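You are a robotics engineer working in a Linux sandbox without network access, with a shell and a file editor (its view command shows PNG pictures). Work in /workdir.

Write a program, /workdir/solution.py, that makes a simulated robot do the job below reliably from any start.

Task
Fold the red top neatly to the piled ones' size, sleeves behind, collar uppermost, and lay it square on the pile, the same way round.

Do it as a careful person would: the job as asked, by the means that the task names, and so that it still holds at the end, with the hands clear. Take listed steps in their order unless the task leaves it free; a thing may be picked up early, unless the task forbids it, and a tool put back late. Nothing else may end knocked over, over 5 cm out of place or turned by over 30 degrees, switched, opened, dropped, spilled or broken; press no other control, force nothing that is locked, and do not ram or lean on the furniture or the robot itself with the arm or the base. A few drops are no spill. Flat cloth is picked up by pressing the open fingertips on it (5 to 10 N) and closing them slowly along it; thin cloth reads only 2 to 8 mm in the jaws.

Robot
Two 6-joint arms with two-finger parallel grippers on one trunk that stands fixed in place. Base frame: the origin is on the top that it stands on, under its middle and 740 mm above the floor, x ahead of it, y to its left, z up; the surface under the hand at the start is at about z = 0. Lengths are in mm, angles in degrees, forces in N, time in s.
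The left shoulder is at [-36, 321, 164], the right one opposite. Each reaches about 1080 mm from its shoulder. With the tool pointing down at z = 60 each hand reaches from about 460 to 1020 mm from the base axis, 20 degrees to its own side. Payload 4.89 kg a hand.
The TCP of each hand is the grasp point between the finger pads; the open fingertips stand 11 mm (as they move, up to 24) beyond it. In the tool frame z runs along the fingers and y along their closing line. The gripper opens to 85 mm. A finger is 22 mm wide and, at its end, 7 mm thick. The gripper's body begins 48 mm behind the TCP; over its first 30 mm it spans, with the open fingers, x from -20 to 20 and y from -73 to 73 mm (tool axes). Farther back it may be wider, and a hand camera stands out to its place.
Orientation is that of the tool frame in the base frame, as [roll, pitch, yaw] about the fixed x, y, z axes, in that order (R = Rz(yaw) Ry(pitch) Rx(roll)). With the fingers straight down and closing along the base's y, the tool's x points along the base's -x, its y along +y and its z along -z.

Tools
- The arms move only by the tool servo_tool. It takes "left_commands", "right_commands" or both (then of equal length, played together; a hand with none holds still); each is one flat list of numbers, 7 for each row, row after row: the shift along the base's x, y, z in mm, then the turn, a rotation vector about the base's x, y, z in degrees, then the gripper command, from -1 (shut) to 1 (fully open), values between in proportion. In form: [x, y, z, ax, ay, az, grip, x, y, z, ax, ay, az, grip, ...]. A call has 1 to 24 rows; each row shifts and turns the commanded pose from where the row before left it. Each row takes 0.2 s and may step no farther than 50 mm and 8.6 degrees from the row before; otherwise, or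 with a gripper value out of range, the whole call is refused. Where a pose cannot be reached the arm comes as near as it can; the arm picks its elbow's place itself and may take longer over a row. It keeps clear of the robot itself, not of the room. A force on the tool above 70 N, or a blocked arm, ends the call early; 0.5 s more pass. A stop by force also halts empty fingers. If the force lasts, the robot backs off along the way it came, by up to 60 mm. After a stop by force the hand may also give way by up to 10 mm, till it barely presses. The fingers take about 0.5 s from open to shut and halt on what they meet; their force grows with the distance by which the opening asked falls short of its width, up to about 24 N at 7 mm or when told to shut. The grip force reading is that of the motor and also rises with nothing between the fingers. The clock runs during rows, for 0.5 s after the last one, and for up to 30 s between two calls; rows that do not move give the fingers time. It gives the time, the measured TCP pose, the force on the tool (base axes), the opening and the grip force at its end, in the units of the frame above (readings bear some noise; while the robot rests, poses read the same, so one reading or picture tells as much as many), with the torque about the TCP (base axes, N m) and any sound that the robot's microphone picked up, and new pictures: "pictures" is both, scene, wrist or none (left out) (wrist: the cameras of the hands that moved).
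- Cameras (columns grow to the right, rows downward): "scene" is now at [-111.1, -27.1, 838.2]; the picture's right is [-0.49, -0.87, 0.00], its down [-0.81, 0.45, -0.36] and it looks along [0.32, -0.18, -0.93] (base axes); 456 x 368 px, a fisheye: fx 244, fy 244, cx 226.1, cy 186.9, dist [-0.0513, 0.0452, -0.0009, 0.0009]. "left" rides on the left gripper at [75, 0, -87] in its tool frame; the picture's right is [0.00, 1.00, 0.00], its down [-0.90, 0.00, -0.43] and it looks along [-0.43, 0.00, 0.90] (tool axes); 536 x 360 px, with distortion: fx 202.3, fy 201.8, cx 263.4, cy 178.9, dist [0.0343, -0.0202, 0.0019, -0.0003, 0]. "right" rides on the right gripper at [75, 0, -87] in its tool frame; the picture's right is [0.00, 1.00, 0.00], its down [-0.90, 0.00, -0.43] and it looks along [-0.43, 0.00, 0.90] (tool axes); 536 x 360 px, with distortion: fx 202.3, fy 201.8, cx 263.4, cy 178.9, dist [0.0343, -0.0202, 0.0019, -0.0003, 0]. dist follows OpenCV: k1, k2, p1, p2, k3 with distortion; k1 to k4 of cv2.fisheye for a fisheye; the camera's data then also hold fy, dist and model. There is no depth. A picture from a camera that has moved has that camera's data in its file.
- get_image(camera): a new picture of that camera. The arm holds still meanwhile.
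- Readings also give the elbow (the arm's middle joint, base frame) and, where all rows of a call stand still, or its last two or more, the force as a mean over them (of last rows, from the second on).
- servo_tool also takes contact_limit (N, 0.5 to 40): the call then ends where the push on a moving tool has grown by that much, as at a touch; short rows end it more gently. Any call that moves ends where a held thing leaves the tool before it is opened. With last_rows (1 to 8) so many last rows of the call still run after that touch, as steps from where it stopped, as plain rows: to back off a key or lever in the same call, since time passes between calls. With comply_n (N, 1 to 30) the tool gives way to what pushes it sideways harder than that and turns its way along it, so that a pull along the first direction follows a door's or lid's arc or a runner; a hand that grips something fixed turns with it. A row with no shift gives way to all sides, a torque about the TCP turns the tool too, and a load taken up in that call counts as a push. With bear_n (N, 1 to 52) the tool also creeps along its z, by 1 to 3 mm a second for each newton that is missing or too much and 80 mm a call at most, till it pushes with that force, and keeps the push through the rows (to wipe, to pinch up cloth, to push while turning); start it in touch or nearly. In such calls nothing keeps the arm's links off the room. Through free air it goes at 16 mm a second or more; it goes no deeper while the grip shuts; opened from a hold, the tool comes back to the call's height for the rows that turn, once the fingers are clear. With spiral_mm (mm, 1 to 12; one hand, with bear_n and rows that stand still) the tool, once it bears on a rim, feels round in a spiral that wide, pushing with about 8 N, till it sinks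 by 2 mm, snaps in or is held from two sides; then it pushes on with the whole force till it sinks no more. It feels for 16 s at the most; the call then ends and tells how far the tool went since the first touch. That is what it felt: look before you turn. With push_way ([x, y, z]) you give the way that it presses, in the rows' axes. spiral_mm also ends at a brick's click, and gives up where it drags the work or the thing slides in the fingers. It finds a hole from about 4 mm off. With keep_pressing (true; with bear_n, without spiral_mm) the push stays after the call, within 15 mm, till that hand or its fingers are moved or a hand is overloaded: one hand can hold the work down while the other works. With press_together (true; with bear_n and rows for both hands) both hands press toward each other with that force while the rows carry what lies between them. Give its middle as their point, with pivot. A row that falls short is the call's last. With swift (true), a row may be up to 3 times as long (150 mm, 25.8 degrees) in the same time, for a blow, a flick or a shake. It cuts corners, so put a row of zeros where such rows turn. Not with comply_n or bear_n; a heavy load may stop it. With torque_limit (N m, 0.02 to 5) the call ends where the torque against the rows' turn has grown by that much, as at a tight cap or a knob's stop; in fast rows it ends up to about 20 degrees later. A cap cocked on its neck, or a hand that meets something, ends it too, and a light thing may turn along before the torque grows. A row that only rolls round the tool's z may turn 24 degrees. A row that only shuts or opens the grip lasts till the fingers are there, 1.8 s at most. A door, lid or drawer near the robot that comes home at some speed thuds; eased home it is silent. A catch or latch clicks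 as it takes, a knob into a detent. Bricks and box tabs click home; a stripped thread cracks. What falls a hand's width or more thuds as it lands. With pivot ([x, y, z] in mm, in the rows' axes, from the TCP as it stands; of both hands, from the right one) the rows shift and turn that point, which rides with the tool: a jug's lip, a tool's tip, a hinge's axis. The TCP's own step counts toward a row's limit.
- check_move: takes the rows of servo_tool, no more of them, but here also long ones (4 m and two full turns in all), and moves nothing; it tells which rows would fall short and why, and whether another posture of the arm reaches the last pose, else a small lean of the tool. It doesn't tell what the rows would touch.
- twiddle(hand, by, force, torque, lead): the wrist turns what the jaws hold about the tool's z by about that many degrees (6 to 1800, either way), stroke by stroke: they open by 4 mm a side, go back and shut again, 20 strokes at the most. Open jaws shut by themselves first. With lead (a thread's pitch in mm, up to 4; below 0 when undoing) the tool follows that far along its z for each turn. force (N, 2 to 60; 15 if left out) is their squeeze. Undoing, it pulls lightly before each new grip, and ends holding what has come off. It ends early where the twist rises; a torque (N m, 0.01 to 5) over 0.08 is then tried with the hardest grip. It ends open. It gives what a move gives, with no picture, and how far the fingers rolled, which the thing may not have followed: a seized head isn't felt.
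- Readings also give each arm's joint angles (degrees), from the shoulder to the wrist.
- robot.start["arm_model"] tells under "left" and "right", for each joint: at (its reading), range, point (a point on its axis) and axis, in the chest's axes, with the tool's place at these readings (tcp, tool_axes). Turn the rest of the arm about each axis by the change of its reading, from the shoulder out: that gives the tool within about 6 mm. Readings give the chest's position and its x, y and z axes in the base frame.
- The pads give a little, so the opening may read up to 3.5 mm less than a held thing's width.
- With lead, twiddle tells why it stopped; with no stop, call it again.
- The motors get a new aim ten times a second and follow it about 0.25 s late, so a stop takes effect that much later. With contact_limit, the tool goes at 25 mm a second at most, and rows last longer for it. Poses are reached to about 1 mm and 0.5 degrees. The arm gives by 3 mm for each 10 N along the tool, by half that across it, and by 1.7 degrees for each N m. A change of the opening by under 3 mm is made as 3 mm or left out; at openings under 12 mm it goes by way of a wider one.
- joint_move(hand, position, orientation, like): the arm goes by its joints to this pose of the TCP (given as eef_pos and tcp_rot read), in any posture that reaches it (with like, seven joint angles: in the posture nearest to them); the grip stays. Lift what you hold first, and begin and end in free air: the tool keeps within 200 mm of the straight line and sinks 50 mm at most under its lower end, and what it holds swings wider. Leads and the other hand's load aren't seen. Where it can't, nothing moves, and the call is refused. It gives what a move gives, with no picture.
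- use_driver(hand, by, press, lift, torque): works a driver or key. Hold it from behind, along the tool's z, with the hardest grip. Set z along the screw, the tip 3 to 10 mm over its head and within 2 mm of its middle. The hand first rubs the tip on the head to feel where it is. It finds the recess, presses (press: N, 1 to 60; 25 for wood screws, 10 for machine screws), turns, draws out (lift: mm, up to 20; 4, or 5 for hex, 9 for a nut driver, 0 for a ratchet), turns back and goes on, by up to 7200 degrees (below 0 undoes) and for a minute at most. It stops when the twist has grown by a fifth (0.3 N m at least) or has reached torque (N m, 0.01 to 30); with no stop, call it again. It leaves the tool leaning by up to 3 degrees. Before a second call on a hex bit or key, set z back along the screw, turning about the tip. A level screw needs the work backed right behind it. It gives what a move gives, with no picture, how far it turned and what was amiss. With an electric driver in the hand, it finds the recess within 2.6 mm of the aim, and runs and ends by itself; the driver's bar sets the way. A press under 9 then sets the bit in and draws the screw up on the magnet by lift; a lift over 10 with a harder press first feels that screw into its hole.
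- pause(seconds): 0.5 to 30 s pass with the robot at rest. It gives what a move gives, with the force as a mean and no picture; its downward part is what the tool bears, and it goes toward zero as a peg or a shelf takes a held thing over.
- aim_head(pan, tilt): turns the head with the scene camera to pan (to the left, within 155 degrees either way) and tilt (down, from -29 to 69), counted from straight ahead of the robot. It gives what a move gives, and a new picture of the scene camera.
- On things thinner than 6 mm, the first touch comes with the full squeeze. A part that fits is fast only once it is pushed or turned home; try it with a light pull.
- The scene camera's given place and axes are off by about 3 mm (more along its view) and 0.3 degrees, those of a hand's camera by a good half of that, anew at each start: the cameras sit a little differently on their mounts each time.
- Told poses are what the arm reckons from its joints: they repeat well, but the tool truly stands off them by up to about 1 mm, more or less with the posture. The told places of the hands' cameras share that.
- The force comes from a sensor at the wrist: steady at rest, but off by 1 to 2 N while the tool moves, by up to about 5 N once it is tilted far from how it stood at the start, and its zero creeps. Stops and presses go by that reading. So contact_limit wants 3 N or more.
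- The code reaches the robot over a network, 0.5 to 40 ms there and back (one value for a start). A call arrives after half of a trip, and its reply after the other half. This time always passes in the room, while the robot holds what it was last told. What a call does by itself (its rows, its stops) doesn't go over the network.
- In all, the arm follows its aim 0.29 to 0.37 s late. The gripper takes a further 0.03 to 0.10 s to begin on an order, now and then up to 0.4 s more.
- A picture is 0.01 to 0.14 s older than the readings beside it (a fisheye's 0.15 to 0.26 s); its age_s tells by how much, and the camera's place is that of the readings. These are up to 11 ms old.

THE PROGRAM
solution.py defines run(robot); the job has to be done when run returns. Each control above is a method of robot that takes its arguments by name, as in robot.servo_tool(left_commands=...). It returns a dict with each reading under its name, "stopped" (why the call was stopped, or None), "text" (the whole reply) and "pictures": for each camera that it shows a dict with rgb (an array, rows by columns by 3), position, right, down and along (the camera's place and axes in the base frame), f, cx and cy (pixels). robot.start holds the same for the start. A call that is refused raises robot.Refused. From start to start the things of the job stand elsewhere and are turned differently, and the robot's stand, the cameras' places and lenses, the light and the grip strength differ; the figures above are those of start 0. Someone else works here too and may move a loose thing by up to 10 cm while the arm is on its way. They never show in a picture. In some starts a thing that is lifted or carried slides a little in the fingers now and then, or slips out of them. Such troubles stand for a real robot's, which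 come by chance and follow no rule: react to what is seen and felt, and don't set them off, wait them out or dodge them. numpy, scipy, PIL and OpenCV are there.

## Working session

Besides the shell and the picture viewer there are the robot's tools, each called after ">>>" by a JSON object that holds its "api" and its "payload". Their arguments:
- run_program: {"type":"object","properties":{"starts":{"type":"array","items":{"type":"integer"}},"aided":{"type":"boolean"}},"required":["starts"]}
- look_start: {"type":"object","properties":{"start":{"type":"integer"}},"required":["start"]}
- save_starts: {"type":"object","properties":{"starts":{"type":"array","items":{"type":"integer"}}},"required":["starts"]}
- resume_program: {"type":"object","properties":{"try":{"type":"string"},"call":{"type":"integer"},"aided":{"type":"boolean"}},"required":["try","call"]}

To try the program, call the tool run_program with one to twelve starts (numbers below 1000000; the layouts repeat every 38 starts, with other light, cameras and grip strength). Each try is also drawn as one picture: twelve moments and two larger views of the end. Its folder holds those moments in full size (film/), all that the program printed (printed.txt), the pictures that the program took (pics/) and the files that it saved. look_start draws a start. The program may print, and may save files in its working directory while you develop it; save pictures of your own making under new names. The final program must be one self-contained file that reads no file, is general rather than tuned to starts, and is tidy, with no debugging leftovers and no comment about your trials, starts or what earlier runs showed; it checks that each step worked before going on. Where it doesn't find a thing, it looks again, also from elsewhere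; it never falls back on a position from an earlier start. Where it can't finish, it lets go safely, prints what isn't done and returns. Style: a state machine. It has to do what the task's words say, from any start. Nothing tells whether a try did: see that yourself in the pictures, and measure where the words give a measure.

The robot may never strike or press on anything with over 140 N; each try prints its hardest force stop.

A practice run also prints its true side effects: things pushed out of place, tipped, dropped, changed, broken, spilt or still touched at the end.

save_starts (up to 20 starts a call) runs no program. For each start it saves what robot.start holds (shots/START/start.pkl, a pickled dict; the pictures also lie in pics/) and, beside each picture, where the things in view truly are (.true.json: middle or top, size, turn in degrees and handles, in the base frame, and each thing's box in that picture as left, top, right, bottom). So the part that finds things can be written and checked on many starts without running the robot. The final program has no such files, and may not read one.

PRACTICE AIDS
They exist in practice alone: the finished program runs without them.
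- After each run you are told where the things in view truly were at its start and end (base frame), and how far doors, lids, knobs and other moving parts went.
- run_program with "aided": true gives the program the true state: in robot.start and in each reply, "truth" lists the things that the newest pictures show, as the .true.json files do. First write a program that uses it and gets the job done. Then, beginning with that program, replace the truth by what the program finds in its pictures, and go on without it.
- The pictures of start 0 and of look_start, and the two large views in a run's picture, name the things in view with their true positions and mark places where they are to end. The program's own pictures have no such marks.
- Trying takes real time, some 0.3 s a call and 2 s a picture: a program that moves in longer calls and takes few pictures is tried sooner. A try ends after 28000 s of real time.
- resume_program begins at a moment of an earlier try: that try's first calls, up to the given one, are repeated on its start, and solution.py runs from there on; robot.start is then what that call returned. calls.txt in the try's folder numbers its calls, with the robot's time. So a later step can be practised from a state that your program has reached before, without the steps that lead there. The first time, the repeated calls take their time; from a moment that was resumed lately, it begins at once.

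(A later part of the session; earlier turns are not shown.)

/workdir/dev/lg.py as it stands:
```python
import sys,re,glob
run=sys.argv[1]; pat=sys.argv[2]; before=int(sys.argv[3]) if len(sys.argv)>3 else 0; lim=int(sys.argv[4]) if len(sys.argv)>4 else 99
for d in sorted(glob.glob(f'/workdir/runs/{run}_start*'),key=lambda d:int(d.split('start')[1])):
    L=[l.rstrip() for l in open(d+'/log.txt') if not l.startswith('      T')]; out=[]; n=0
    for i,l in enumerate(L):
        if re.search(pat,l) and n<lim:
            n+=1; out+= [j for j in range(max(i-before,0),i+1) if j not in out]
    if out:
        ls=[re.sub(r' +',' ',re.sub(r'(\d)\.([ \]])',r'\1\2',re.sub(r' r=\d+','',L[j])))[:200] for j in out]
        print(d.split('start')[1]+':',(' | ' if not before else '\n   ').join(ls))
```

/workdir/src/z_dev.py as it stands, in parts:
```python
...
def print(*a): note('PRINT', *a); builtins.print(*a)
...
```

>>> {"api": "run_program", "payload": {"starts": [1,2,3,8,10,13,14,16,21,26,29,36], "aided": true}}

```text
start 1: the program ran to its end; ended at 71 s after 38 calls; force stops 0; side effects: thermal top on the floor; picture: runs/015_start1/film.png
truly, at the start (base frame, mm): red thermal top middle [305.0, -30.0, 27.0], its own corners (two of the hem, then the upper outer ends) [[400.0, -45.0, 2.0], [171.0, -29.0, 4.0], [259.0, -5.0, 1.0], [321.0, -23.0, 1.0]], the middle of its top edge [242.0, -95.0, 2.0], 16% lying open; folded blue thermal top middle [568.0, -310.0, 39.0], turned 118.0 degrees; folded green thermal top middle [574.0, -319.0, 13.0], turned 115.0 degrees
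truly, at the end (base frame, mm): red thermal top middle [404.0, 235.0, -722.0], its own corners (two of the hem, then the upper outer ends) [[600.0, 59.0, -735.0], [387.0, 375.0, -737.0], [387.0, 282.0, -733.0], [403.0, 133.0, -739.0]], the middle of its top edge [361.0, 227.0, -734.0], 27% lying open; folded blue thermal top middle [568.0, -310.0, 39.0], turned 118.0 degrees; folded green thermal top middle [574.0, -319.0, 13.0], turned 115.0 degrees
hand_over: a pinch caught no cloth
take_heap: the red top is not to be seen
take_heap: the red top is not to be seen
take_heap: the red top is not to be seen
take_heap: the red top is not to be seen
take_heap: the red top is not to be seen
take_heap: the red top is not to be seen
Not done: the top is not folded on the pile.

start 2: the program ran to its end; ended at 139 s after 58 calls; force stops 0; side effects: none; picture: runs/015_start2/film.png
truly, at the start (base frame, mm): red thermal top middle [295.0, 11.0, 27.0], its own corners (two of the hem, then the upper outer ends) [[382.0, -30.0, 2.0], [167.0, 51.0, 4.0], [258.0, 49.0, 1.0], [312.0, 14.0, 1.0]], the middle of its top edge [216.0, -32.0, 2.0], 16% lying open; folded blue thermal top middle [490.0, -193.0, 39.0], turned 113.0 degrees; folded green thermal top middle [495.0, -203.0, 13.0], turned 110.0 degrees
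truly, at the end (base frame, mm): red thermal top middle [472.0, -206.0, 54.0], its own corners (two of the hem, then the upper outer ends) [[355.0, -170.0, 2.0], [406.0, -304.0, 8.0], [483.0, -293.0, 63.0], [457.0, -84.0, 53.0]], the middle of its top edge [420.0, -214.0, 72.0], 28% lying open; folded blue thermal top middle [490.0, -193.0, 39.0], turned 113.0 degrees; folded green thermal top middle [495.0, -203.0, 13.0], turned 110.0 degrees

start 3: the program ran to its end; ended at 129 s after 55 calls; force stops 0; side effects: none; picture: runs/015_start3/film.png
truly, at the start (base frame, mm): red thermal top middle [220.0, -11.0, 27.0], its own corners (two of the hem, then the upper outer ends) [[277.0, -89.0, 2.0], [126.0, 83.0, 4.0], [205.0, 39.0, 1.0], [237.0, -17.0, 1.0]], the middle of its top edge [130.0, -13.0, 2.0], 16% lying open; folded blue thermal top middle [461.0, -234.0, 39.0], turned 108.0 degrees; folded green thermal top middle [464.0, -245.0, 13.0], turned 106.0 degrees
truly, at the end (base frame, mm): red thermal top middle [447.0, -236.0, 58.0], its own corners (two of the hem, then the upper outer ends) [[332.0, -187.0, 4.0], [363.0, -300.0, 3.0], [452.0, -249.0, 61.0], [435.0, -144.0, 78.0]], the middle of its top edge [395.0, -280.0, 72.0], 27% lying open; folded blue thermal top middle [461.0, -234.0, 39.0], turned 108.0 degrees; folded green thermal top middle [464.0, -245.0, 13.0], turned 106.0 degrees

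start 8: the program ran to its end; ended at 175 s after 74 calls; force stops 0; side effects: none; picture: runs/015_start8/film.png
truly, at the start (base frame, mm): red thermal top middle [323.0, -18.0, 27.0], its own corners (two of the hem, then the upper outer ends) [[405.0, -68.0, 2.0], [199.0, 33.0, 4.0], [290.0, 23.0, 1.0], [340.0, -17.0, 1.0]], the middle of its top edge [240.0, -54.0, 2.0], 16% lying open; folded blue thermal top middle [535.0, -323.0, 39.0], turned 116.0 degrees; folded green thermal top middle [541.0, -332.0, 13.0], turned 113.0 degrees
truly, at the end (base frame, mm): red thermal top middle [536.0, -346.0, 56.0], its own corners (two of the hem, then the upper outer ends) [[424.0, -344.0, 2.0], [473.0, -466.0, 16.0], [586.0, -433.0, 51.0], [522.0, -264.0, 69.0]], the middle of its top edge [477.0, -335.0, 76.0], 27% lying open; folded blue thermal top middle [535.0, -323.0, 39.0], turned 116.0 degrees; folded green thermal top middle [541.0, -332.0, 13.0], turned 113.0 degrees

start 10: the program ran to its end; ended at 77 s after 41 calls; force stops 0; side effects: thermal top on the floor; picture: runs/015_start10/film.png
truly, at the start (base frame, mm): red thermal top middle [299.0, -50.0, 27.0], its own corners (two of the hem, then the upper outer ends) [[386.0, -93.0, 2.0], [172.0, -9.0, 4.0], [263.0, -13.0, 1.0], [317.0, -48.0, 1.0]], the middle of its top edge [220.0, -93.0, 2.0], 16% lying open; folded blue thermal top middle [569.0, -301.0, 39.0], turned 160.0 degrees; folded green thermal top middle [593.0, -297.0, 13.0], turned 158.0 degrees
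truly, at the end (base frame, mm): red thermal top middle [336.0, 319.0, -719.0], its own corners (two of the hem, then the upper outer ends) [[341.0, 242.0, -738.0], [345.0, 565.0, -734.0], [294.0, 356.0, -739.0], [300.0, 202.0, -739.0]], the middle of its top edge [300.0, 310.0, -739.0], 24% lying open; folded blue thermal top middle [569.0, -301.0, 39.0], turned 160.0 degrees; folded green thermal top middle [593.0, -297.0, 13.0], turned 158.0 degrees
hand_over: a move was stopped: the arm fell short
hand_over: a pinch caught no cloth
take_heap: the red top is not to be seen
take_heap: the red top is not to be seen
take_heap: the red top is not to be seen
take_heap: the red top is not to be seen
take_heap: the red top is not to be seen
Not done: the top is not folded on the pile.

start 13: the program ran to its end; ended at 201 s after 90 calls; force stops 1, the hardest at 70 N; side effects: thermal top is still touched; picture: runs/015_start13/film.png
truly, at the start (base frame, mm): red thermal top middle [254.0, 35.0, 27.0], its own corners (two of the hem, then the upper outer ends) [[309.0, -44.0, 2.0], [162.0, 133.0, 4.0], [240.0, 86.0, 1.0], [270.0, 29.0, 1.0]], the middle of its top edge [164.0, 36.0, 2.0], 16% lying open; folded blue thermal top middle [527.0, -185.0, 39.0], turned 125.0 degrees; folded green thermal top middle [536.0, -193.0, 13.0], turned 123.0 degrees
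truly, at the end (base frame, mm): red thermal top middle [291.0, -85.0, 182.0], its own corners (two of the hem, then the upper outer ends) [[255.0, -141.0, 279.0], [219.0, 43.0, 242.0], [246.0, -105.0, 5.0], [340.0, -120.0, 310.0]], the middle of its top edge [346.0, -122.0, 136.0], 14% lying open; star knob middle [-113.0, 113.0, 12.0], turned 135.0 degrees; folded blue thermal top middle [527.0, -185.0, 39.0], turned 125.0 degrees
clear_shoulder: a move was stopped: stopped in row 4 (right hand): the force on the tool passed its limit at 70 N (the readings are from after the stop); the commanded pose is now the measured one
hand_over: a move was stopped: the arm fell short
take_hem: a move was stopped: the arm fell short
take_hem: a move was stopped: the arm fell short

start 14: the program ran to its end; ended at 59 s after 31 calls; force stops 0; side effects: none; picture: runs/015_start14/film.png
truly, at the start (base frame, mm): red thermal top middle [182.0, -59.0, 27.0], its own corners (two of the hem, then the upper outer ends) [[235.0, -140.0, 2.0], [94.0, 41.0, 4.0], [170.0, -8.0, 1.0], [199.0, -66.0, 1.0]], the middle of its top edge [92.0, -55.0, 2.0], 16% lying open; folded blue thermal top middle [433.0, -285.0, 39.0], turned 138.0 degrees; folded green thermal top middle [452.0, -285.0, 13.0], turned 135.0 degrees
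truly, at the end (base frame, mm): red thermal top middle [182.0, -59.0, 27.0], its own corners (two of the hem, then the upper outer ends) [[235.0, -140.0, 2.0], [94.0, 41.0, 3.0], [170.0, -8.0, 1.0], [199.0, -66.0, 1.0]], the middle of its top edge [92.0, -55.0, 2.0], 16% lying open; folded blue thermal top middle [433.0, -285.0, 39.0], turned 138.0 degrees; folded green thermal top middle [452.0, -285.0, 13.0], turned 135.0 degrees
take_heap: a move was stopped: the arm fell short
take_heap: a move was stopped: the arm fell short
take_heap: a move was stopped: the arm fell short
take_heap: a move was stopped: the arm fell short
take_heap: a move was stopped: the arm fell short
take_heap: a move was stopped: the arm fell short
take_heap: a move was stopped: the arm fell short
Not done: the top is not folded on the pile.

start 16: the program ran to its end; ended at 201 s after 90 calls; force stops 0; side effects: thermal top is still touched; picture: runs/015_start16/film.png
truly, at the start (base frame, mm): red thermal top middle [289.0, 29.0, 27.0], its own corners (two of the hem, then the upper outer ends) [[384.0, 13.0, 2.0], [155.0, 32.0, 4.0], [243.0, 55.0, 1.0], [305.0, 36.0, 1.0]], the middle of its top edge [225.0, -35.0, 2.0], 16% lying open; folded blue thermal top middle [482.0, -193.0, 39.0], turned 141.0 degrees; folded green thermal top middle [504.0, -191.0, 13.0], turned 138.0 degrees
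truly, at the end (base frame, mm): red thermal top middle [327.0, 404.0, 109.0], its own corners (two of the hem, then the upper outer ends) [[184.0, 101.0, 5.0], [345.0, 512.0, 477.0], [311.0, 532.0, 191.0], [318.0, 354.0, -54.0]], the middle of its top edge [293.0, 493.0, 24.0], 22% lying open; star knob middle [-113.0, 113.0, 12.0], turned 135.0 degrees; folded blue thermal top middle [482.0, -193.0, 39.0], turned 141.0 degrees; folded green thermal top middle [504.0, -191.0, 13.0], turned 138.0 degrees; brush stand middle [-133.0, 281.0, 66.0], turned 136.0 degrees; dust guard middle [-192.0, 175.0, 46.0], turned 135.0 degrees
read_face: the top does not lie flat
read_face: the top does not lie flat
hand_over: a pinch caught no cloth

start 21: the program ran to its end; ended at 204 s after 84 calls; force stops 0; side effects: thermal top is still touched; picture: runs/015_start21/film.png
truly, at the start (base frame, mm): red thermal top middle [193.0, -160.0, 27.0], its own corners (two of the hem, then the upper outer ends) [[141.0, -79.0, 2.0], [282.0, -260.0, 4.0], [205.0, -211.0, 1.0], [177.0, -153.0, 1.0]], the middle of its top edge [283.0, -164.0, 2.0], 16% lying open; dust guard middle [412.0, -560.0, 46.0], turned -90.0 degrees; star knob middle [400.0, -460.0, 12.0], turned -90.0 degrees; clamp disc middle [400.0, -660.0, 6.0], turned -90.0 degrees; brush stand middle [260.0, -590.0, 66.0], turned -90.0 degrees; leaflet middle [688.0, -750.0, 133.0], turned -90.0 degrees; folded blue thermal top middle [251.0, 195.0, 39.0], turned -82.0 degrees
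truly, at the end (base frame, mm): red thermal top middle [362.0, -353.0, 189.0], its own corners (two of the hem, then the upper outer ends) [[366.0, -380.0, 2.0], [329.0, -378.0, 25.0], [332.0, -361.0, 273.0], [394.0, -334.0, 335.0]], the middle of its top edge [350.0, -292.0, 407.0], 7% lying open; star knob middle [400.0, -460.0, 12.0], turned -90.0 degrees; dust guard middle [412.0, -560.0, 46.0], turned -90.0 degrees
fold_sleeves: a move was stopped: the arm fell short
lay_on_pile: the sides are not folded in as they should be

start 26: the program ran to its end; ended at 200 s after 88 calls; force stops 0; side effects: thermal top is still touched; picture: runs/015_start26/film.png
truly, at the start (base frame, mm): red thermal top middle [297.0, 8.0, 27.0], its own corners (two of the hem, then the upper outer ends) [[392.0, -8.0, 2.0], [163.0, 12.0, 4.0], [251.0, 34.0, 1.0], [313.0, 16.0, 1.0]], the middle of its top edge [233.0, -55.0, 2.0], 16% lying open; folded blue thermal top middle [509.0, -155.0, 39.0], turned 113.0 degrees; folded green thermal top middle [514.0, -165.0, 13.0], turned 111.0 degrees
truly, at the end (base frame, mm): red thermal top middle [372.0, -260.0, 123.0], its own corners (two of the hem, then the upper outer ends) [[113.0, 23.0, 12.0], [449.0, -372.0, 483.0], [516.0, -357.0, 181.0], [387.0, -161.0, 1.0]], the middle of its top edge [459.0, -290.0, 37.0], 32% lying open
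hand_over: a move was stopped: the arm fell short
take_hem: there is no room for a move
take_heap: a move was stopped: the arm fell short
take_hem: there is no room for a move
take_heap: a move was stopped: the arm fell short

start 29: the program ran to its end; ended at 51 s after 32 calls; force stops 0; side effects: thermal top on the floor; picture: runs/015_start29/film.png
truly, at the start (base frame, mm): red thermal top middle [265.0, -121.0, 27.0], its own corners (two of the hem, then the upper outer ends) [[351.0, -166.0, 2.0], [139.0, -77.0, 4.0], [230.0, -83.0, 1.0], [283.0, -119.0, 1.0]], the middle of its top edge [185.0, -162.0, 2.0], 16% lying open; folded blue thermal top middle [488.0, -341.0, 39.0], turned 135.0 degrees; folded green thermal top middle [503.0, -345.0, 13.0], turned 132.0 degrees
truly, at the end (base frame, mm): red thermal top middle [349.0, 214.0, -329.0], its own corners (two of the hem, then the upper outer ends) [[291.0, 129.0, 7.0], [399.0, 244.0, -736.0], [343.0, 205.0, -492.0], [309.0, 249.0, -199.0]], the middle of its top edge [308.0, 222.0, -356.0], 10% lying open; folded blue thermal top middle [488.0, -341.0, 39.0], turned 135.0 degrees; folded green thermal top middle [503.0, -345.0, 13.0], turned 132.0 degrees
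hand_over: a pinch caught no cloth
take_heap: the red top is not to be seen
take_heap: the red top is not to be seen
take_heap: the red top is not to be seen
take_heap: the red top is not to be seen
take_heap: the red top is not to be seen
take_heap: the red top is not to be seen
Not done: the top is not folded on the pile.

start 36: the program ran to its end; ended at 192 s after 90 calls; force stops 0; side effects: thermal top on the floor; picture: runs/015_start36/film.png
truly, at the start (base frame, mm): red thermal top middle [218.0, -89.0, 27.0], its own corners (two of the hem, then the upper outer ends) [[285.0, -158.0, 2.0], [112.0, -7.0, 4.0], [197.0, -41.0, 1.0], [236.0, -93.0, 1.0]], the middle of its top edge [129.0, -102.0, 2.0], 16% lying open; folded blue thermal top middle [491.0, -358.0, 39.0], turned 162.0 degrees; folded green thermal top middle [514.0, -356.0, 13.0], turned 160.0 degrees
truly, at the end (base frame, mm): red thermal top middle [301.0, 306.0, -716.0], its own corners (two of the hem, then the upper outer ends) [[302.0, 462.0, -733.0], [354.0, 155.0, -735.0], [327.0, 291.0, -739.0], [232.0, 328.0, -735.0]], the middle of its top edge [264.0, 263.0, -735.0], 21% lying open; folded blue thermal top middle [491.0, -358.0, 39.0], turned 162.0 degrees; folded green thermal top middle [514.0, -356.0, 13.0], turned 160.0 degrees
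stretch: the cloth slipped out of the fingers
fold_sleeves: a move was stopped: the arm fell short
hand_over: a pinch caught no cloth
hand_over: a pinch caught no cloth
take_heap: the red top is not to be seen
take_heap: the red top is not to be seen
take_heap: the red top is not to be seen
Not done: the top is not folded on the pile.
```

```bash
cd /workdir; python3 - <<'E'
import glob,re
for d in sorted(glob.glob('runs/015_start*'),key=lambda d:int(d.split('start')[1])):
    L=[l.rstrip() for l in open(d+'/log.txt') if not l.startswith('      T')]; n=0
    for i,l in enumerate(L):
        if l.startswith('PRINT') and ('stopped' in l or 'no room' in l) and n<3:
            n+=1; j=i-1
            while not L[j].startswith('#') and 'no room' not in l: j-=1
            if L[j-1].startswith('  plan') and 'no room' not in l: j-=1
            for x in L[j:i+1]: print(d.split('start')[1],re.sub(r' +',' ',re.sub(r'(\d)\.([ \]])',r'\1\2',x))[:420])
            if '14' in d[-2:]: break
E
```

```text
10 #9 servo10 t=24.1 r=235 [178 -43 76] w64.3 f[1 2 0] [ 392 -285 376] w4.4 f[-1 0 -1] left hand out of reach, approached as far as the arm can: row 2 (row 2: joint 6 at its end (1 is at the shoulder); short by 4.0 mm and 4.0 degrees)
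10 ASTRAY left 52 [167 -51 1] [-0 0]
10 PRINT hand_over: a move was stopped: the arm fell short
13 #5 servo4 t=11.8 r=16 [349 764 340] w85.2 f[ 0 -0 -0] [-100 311 62] w25.7 f[-0 0 0] stops so far: 1, the hardest at 70 N stopped in row 4 (right hand): the force on the tool passed its limit at 70 N (the readings are from after the stop); the commanded pose is now the measured one
13 ASTRAY right 7 [-113 315 30] [39 -7]
13 PRINT clear_shoulder: a move was stopped: stopped in row 4 (right hand): the force on the tool passed its limit at 70 N (the readings are from after the stop); the commanded pose is now the measured one
13 #21 servo10 t=55.5 r=295 [186 -10 79] w64.3 f[2 1 1] [ 396 -258 376] w4.3 f[-0 -0 0] left hand out of reach, approached as far as the arm can: row 2 (row 2: joint 6 at its end (1 is at the shoulder); short by 8.0 mm and 8.0 degrees)
13 ASTRAY left 55 [176 -18 1] [-0 0]
13 PRINT hand_over: a move was stopped: the arm fell short
13 #51 servo12 t=118.5 r=948 [330 132 64] w41.5 f[0 0 1] [319 -87 72] w42.0 f[ 0 -1 2] right hand out of reach, approached as far as the arm can: row 1 (row 1: joint 6 at its end (1 is at the shoulder); short by 2.0 mm and 4.0 degrees)
13 ASTRAY left 40 [329 131 0] [ 0 -0]
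13 ASTRAY right 50 [ 332 -104 0] [-0 10]
13 PRINT take_hem: a move was stopped: the arm fell short
14 #6 servo8 t=10.2 r=18 [450 470 341] w85.3 f[-0 -0 -0] [ 254 -136 74] w59.8 f[1 0 0] right hand out of reach, approached as far as the arm can: row 2 (row 2: joint 6 at its end (1 is at the shoulder); short by 10.0 mm and 8.0 degrees)
14 ASTRAY right 48 [ 246 -127 2] [5 1]
14 PRINT take_heap: a move was stopped: the arm fell short
21 #35 servo9 t=81.3 r=846 [300 60 77] w64.8 f[-2 -2 -1] [ 451 -470 342] w85.0 f[ 0 0 -0] left hand out of reach, approached as far as the arm can: row 2 (row 2: joint 6 at its end (1 is at the shoulder); short by 9.0 mm and 8.0 degrees)
21 ASTRAY left 54 [292 50 1] [-0 0]
21 PRINT fold_sleeves: a move was stopped: the arm fell short
26 #14 servo8 t=35.8 r=253 [183 -14 69] w64.4 f[-2 0 1] [ 396 -263 374] w4.5 f[0 0 0] left hand out of reach, approached as far as the arm can: row 2 (row 2: joint 6 at its end (1 is at the shoulder); short by 7.0 mm and 5.0 degrees)
26 ASTRAY left 45 [175 -19 1] [-0 0]
26 PRINT hand_over: a move was stopped: the arm fell short
26  plan 383 -18 -17.5 room right 3 5 [ 228 -319 52] [15 26] [ 18 -15 144 106 70 -128]
26 PRINT take_hem: there is no room for a move
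26  plan 124 4 2.8 body/shoulder left 0 14 [ 32 -206 22] [26 32] [ 65 27 124 172 127 42]
26 #48 servo10 t=110.5 r=1179 [ 40 -195 66] w50.4 f[-2 0 0] [ 231 -304 103] w50.1 f[ 1 -1 1] left hand out of reach, approached as far as the arm can: row 1 (row 1: the arm would meet the other arm; short by 36.0 mm and 6.0 degrees)
26 ASTRAY left 832 [450 470 330] [0 0]
26 ASTRAY right 370 [ 450 -470 330] [0 0]
26 PRINT take_heap: a move was stopped: the arm fell short
36 #46 servo13 t=102.1 r=1137 [ 318 -178 78] w63.6 f[ 0 -3 4] [ 450 -470 340] w85.0 f[-0 0 0] left hand out of reach, approached as far as the arm can: row 1 (row 1: joint 6 at its end (1 is at the shoulder); short by 1.0 mm and 4.0 degrees)
36 ASTRAY left 56 [ 303 -188 1] [-0 0]
36 PRINT fold_sleeves: a move was stopped: the arm fell short
```

```bash
cd /workdir && python3 dev/lg.py 015 'PRINT.*caught' 7 1
```

```text
1: #18 servo1 t=44.0 [149 20 247] w6.0 f[ 1 -1 0] [ 269 -147 384] w60.9 f[ 0 -0 -0]
   #19 servo5 t=45.7 [149 20 247] w6.0 f[ 1 -1 0] [ 451 -470 348] w60.9 f[1 0 0]
   #20 servo23 t=51.4 [323 423 414] w3.9 f[ 0 -0 -0] [ 451 -470 349] w60.9 f[ 0 0 -0]
   #21 servo2 t=52.5 [344 500 494] w3.9 f[ 0 0 -1] [ 451 -470 349] w60.9 f[0 1 0]
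   tip [145 -43] 8.9 hang 905.3
   #22 servo6 t=54.8 [344 501 494] w3.9 f[ 0 -0 -1] [268 31 64] w64.5 f[-0 0 0]
   #23 servo4 t=56.9 [344 501 494] w3.9 f[-0 0 -1] [270 31 25] w0.0 f[ 0 0 -1]
   PRINT hand_over: a pinch caught no cloth
10: #23 servo1 t=52.1 [155 12 246] w3.1 f[ 0 0 -1] [ 333 -179 485] w60.9 f[ 0 -0 0]
   #24 servo3 t=53.6 [155 12 246] w3.1 f[ 0 0 -1] [ 450 -470 348] w60.9 f[ 0 0 -0]
   #25 servo23 t=59.4 [323 423 415] w2.7 f[-0 -0 -0] [ 450 -469 348] w60.9 f[-1 1 -0]
   #26 servo2 t=60.6 [342 494 487] w2.7 f[ 0 -0 -1] [ 450 -469 348] w60.9 f[-0 0 -0]
   tip [157 -28] 17.7 hang 879.0
   #27 servo6 t=62.8 [342 494 487] w2.7 f[ 0 0 -1] [250 49 64] w64.9 f[ 0 0 -0]
   #28 servo4 t=64.9 [342 494 487] w2.7 f[ 0 0 -1] [250 50 25] w0.0 f[ 0 -0 -1]
   PRINT hand_over: a pinch caught no cloth
16: #85 servo1 t=187.0 [217 35 244] w4.3 f[ 0 -0 -0] [ 274 -189 467] w60.0 f[-0 -2 -1]
   #86 servo3 t=189.2 [217 35 244] w4.3 f[ 1 0 -0] [ 450 -470 349] w60.0 f[-1 -1 -1]
   #87 servo23 t=195.0 [322 423 415] w4.3 f[-1 -1 -1] [ 450 -470 349] w60.0 f[-1 -1 -1]
   #88 servo2 t=196.1 [344 505 499] w4.3 f[-0 -1 -1] [ 450 -470 349] w60.0 f[-1 -1 -0]
   tip [154 29] -12.8 hang 905.2
   #89 servo6 t=198.4 [344 505 499] w4.3 f[-0 -1 -1] [194 61 64] w64.1 f[ 0 -0 0]
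   #90 servo4 t=201.4 [344 504 499] w4.3 f[-0 -0 -1] [195 61 26] w0.0 f[-1 -1 -0]
   PRINT hand_over: a pinch caught no cloth
29: #12 servo1 t=25.7 [226 11 244] w4.8 f[ 0 -0 -1] [ 261 -152 381] w60.5 f[ 0 0 -2]
   #13 servo6 t=28.4 [226 11 244] w4.8 f[ 0 -0 -1] [ 450 -469 349] w60.5 f[ 0 0 -1]
   #14 servo23 t=34.2 [323 423 416] w4.8 f[-1 -0 -1] [ 450 -469 348] w60.5 f[ 0 0 -1]
   #15 servo2 t=35.3 [343 500 494] w4.8 f[-0 0 -1] [ 450 -469 348] w60.5 f[ 0 -0 -0]
   tip [178 -22] -13.3 hang 870.9
   #16 servo6 t=37.5 [343 500 495] w4.8 f[-0 1 -1] [252 71 64] w64.5 f[ 0 -1 -0]
   #17 servo4 t=38.9 [344 500 494] w4.8 f[-0 0 -1] [253 71 25] w0.0 f[-0 -1 -0]
   PRINT hand_over: a pinch caught no cloth
36: #58 servo1 t=127.0 [238 72 244] w5.1 f[-0 -0 -0] [ 272 -195 489] w60.1 f[0 1 2]
   #59 servo6 t=129.8 [238 72 244] w5.1 f[-0 -0 -0] [ 450 -470 349] w60.1 f[0 0 1]
   #60 servo23 t=135.6 [323 424 415] w5.1 f[-0 -1 -1] [ 450 -470 349] w60.1 f[0 0 1]
   #61 servo2 t=136.6 [338 482 476] w5.1 f[ 1 0 -1] [ 450 -470 349] w60.1 f[0 0 1]
   tip [139 -70] 15.9 hang 878.2
   #62 servo6 t=138.7 [338 482 476] w5.1 f[ 0 -0 -1] [275 20 64] w64.0 f[1 1 1]
   #63 servo4 t=140.8 [339 483 476] w5.1 f[ 0 -1 -1] [276 21 25] w0.0 f[0 0 0]
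   PRINT hand_over: a pinch caught no cloth
```

```bash
cd /workdir && python3 dev/lg.py 015 '^(tip|taut|hem|neck|front|cuff|tops|FINAL|spindle)' | cut -c1-1100; ls runs/015_start2/*.png
```

```text
1: spindle [-73 273] {'left': 24.637594773888253, 'right': 150.0} | spindle [-93 249] {'left': 150.0, 'right': 150.0} | tip [ 61 -76] 6.4 hang 657.0 | tip [145 -43] 8.9 hang 905.3
2: spindle [-101 305] {'left': 36.96233196773215, 'right': 150.0} | spindle [-126 286] {'left': 150.0, 'right': 150.0} | tip [52 86] 10.1 hang 667.9 | tip [ 76 -64] 2.0 hang 818.2 | taut 820.0 slack 0.9 body -54.0 285.0 249.0 | hem (([292., -12]), 179, 274, (0.9)) | hem (([ 152., -249]), 62, 274, (0.9)) | neck [347 79] 58.5 misfit 5.8 reach 381.9 | front 31.8 misfit 4.5 TRUE 1.0 | cuff -1 [ 459 -115] [ 481 -104] -152.7 | cuff 1 [475 134] [502 137] -162.2 | tops [395 390] half 78.2 | FINAL [14 1] 3.5 190.1 230.9
3: spindle [-176 304] {'left': 150.0, 'right': 150.0} | tip [136 -22] 23.4 hang 574.9 | tip [ 64 -73] -1.6 hang 910.2 | taut 872.0 slack 0.6 body 21.0 267.0 252.0 | hem (([288., 19]), 179, 271, (1.4)) | hem (([105., 233]), -55, 276, (1.0)) | neck [313 -89] -56.7 misfit 5.8 reach 383.7 | front 0.4 misfit 6.5 TRUE 1.0 | cuff -1 [ 457 -117] [ 482 -111] 177.7 | cuff 1 [493 195] [519 193] -169.7 | tops [398 411] half 61.2 | FINAL [11 -0] 3.2 193.7 218.4
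8: spindle [-69 269] {'left': 23.00741852008469, 'right': 150.0} | spindle [-87 243] {'left': 150.0, 'right': 150.0} | tip [49 80] 2.2 hang 669.5 | tip [ 34 -37] 5.1 hang 857.3 | taut 820.0 slack 1.3 body -15.0 261.0 174.0 | tip [100 74] -17.2 hang 900.9 | taut 846.0 slack 0.1 body -43.5 270.0 255.0 | hem (([321., -5]), 183, 263, (3.1)) | hem (([145., 239]), -56, 282, (0.0)) | neck [367 -74] -54.0 misfit 3.4 reach 383.1 | front -2.6 misfit 4.6 TRUE 1.0 | cuff -1 [ 483 -104] [510 -97] -168.0 | cuff 1 [478 150] [504 153] 172.0 | tops [398 394] half 72.5 | FINAL [10 14] 0.6 186.3 211.3
10: spindle [-107 235] {'left': 150.0, 'right': 150.0} | tip [ 82 -85] 22.3 hang 638.5 | tip [ 22 -76] 16.7 hang 918.0 | tip [157 -28] 17.7 hang 879.0
13: spindle [-103 313] {'left': 39.21744466049761, 'right': 150.0} | spindle [-103 320] {'left': 40.909525177762816, 'right': 150.0} | spindle [-132 308] {'left': 150.0, 'right': 150.0} | tip [ 76 -73] 31.0 hang 641.7 | tip [ 19 -34] -1.0 hang 896.7 | tip [85 23] -8.4 hang 904.5 | taut 898.0 slack 0.1 body 1.5 270.0 264.0 | hem (([341., 14]), 181, 277, (0.6)) | tip [46 77] -5.2 hang 671.8 | tip [187 5] -25.1 hang 851.5 | taut 898.0 slack 0.3 body 19.5 234.0 243.0 | hem (([351., 19]), 182, 260, (2.0)) | tip [46 20] 1.0 hang 753.6
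14: spindle [-138 276] {'left': 150.0, 'right': 150.0}
16: spindle [-101 303] {'left': 36.493789816354166, 'right': 150.0} | spindle [-128 282] {'left': 150.0, 'right': 150.0} | tip [ 34 -55] 0.5 hang 679.9 | tip [124 -67] 0.8 hang 905.7 | taut 898.0 slack -0.2 body -13.5 276.0 264.0 | hem (([314., 18]), 183, 257, (5.3)) | hem (([ 316., -229]), 132, 293, (3.7)) | neck [92 8] 143.3 misfit 14.8 reach 325.7 | tip [-17 5] -17.6 hang 892.0 | tip [ 34 -34] -17.6 hang 952.7 | taut 898.0 slack -0.4 body 4.5 294.0 279.0 | hem (([323., 17]), 180, 278, (0.9)) | hem (([ 132., -152]), 27, 232, (8.5)) | neck [396 48] 38.0 misfit 12.3 reach 331.2 | tip [28 26] -10.0 hang 867.5 | tip [154 29] -12.8 hang 905.2
21: spindle None {'left': 150.0, 'right': 150.0} | tip [61 26] -23.5 hang 649.9 | tip [ 76 -112] 6.8 hang 911.6 | taut 846.0 slack 0.3 body 42.0 243.0 234.0 | hem (([578., -15]), 171, 268, (1.3)) | hem (([ 743., -123]), 180, 281, (0.2)) | neck [ 321 -126] 179.2 misfit 3.4 reach 421.5 | front -46.4 misfit 3.3 TRUE -1.0 | cuff -1 [ 442 -177] [ 469 -177] 165.4 | tip [67 14] 11.3 hang 874.2 | tip [ -11 -103] 13.2 hang 910.2 | taut 846.0 slack 0.4 body 51.0 243.0 219.0 | hem (([573., -20]), 173, 270, (0.9)) | hem (([ 743., -121]), 177, 275, (0.3)) | neck [ 324 -100] 175.6 misfit 4.7 reach 419.2 | front -2.9 misfit 4.2 TRUE 1.0 | cuff -1 [ 452 -127] [ 476 -123] -157.2 | cuff 1 [458 132] [482 138] 169.4
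26: spindle [-105 305] {'left': 37.62468127338508, 'right': 150.0} | spindle [-130 286] {'left': 150.0, 'right': 150.0} | tip [ 73 -67] 16.6 hang 643.4 | tip [ 7 -49] 13.9 hang 837.5 | tip [ 76 -28] 12.8 hang 900.5 | taut 872.0 slack 0.1 body -40.5 264.0 258.0 | hem (([315., -21]), 181, 267, (1.5)) | tip [ 67 -64] 19.9 hang 838.9 | tip [79 23] 0.8 hang 884.1 | taut 846.0 slack -0.1 body -42.0 273.0 270.0 | hem (([304., -24]), 178, 267, (1.3)) | tip [ 22 -73] 10.2 hang 953.7
29: spindle [-103 229] {'left': 150.0, 'right': 150.0} | tip [55 29] -9.2 hang 656.2 | tip [178 -22] -13.3 hang 870.9
36: spindle [-102 232] {'left': 150.0, 'right': 150.0} | tip [ 79 -31] 25.8 hang 632.4 | tip [ 61 -100] 11.7 hang 910.9 | tip [82 62] 3.3 hang 890.9 | taut 872.0 slack 0.4 body 51.0 255.0 240.0 | hem (([307., -1]), 179, 272, (1.0)) | hem (([139., 209]), -51, 273, (0.6)) | neck [ 374 -111] -53.3 misfit 2.8 reach 397.0 | front 20.2 misfit 1.7 TRUE 1.0 | cuff -1 [ 435 -103] [458 -90] -130.1 | tip [16 50] -10.6 hang 920.8 | tip [139 -70] 15.9 hang 878.2 | tip [ 25 101] -24.7 hang 925.9 | tip [133 -61] -6.7 hang 905.9
runs/015_start2/film.png
runs/015_start2/s01_pile.png
runs/015_start2/s02_tip.png
runs/015_start2/s03_tip.png
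runs/015_start2/s04_hem.png
runs/015_start2/s05_hem.png
runs/015_start2/s06_neck.png
runs/015_start2/s07_pull.png
runs/015_start2/s08_pull.png
runs/015_start2/s09_pile.png
runs/015_start2/s10_folded.png
runs/015_start2/s11_final.png
```

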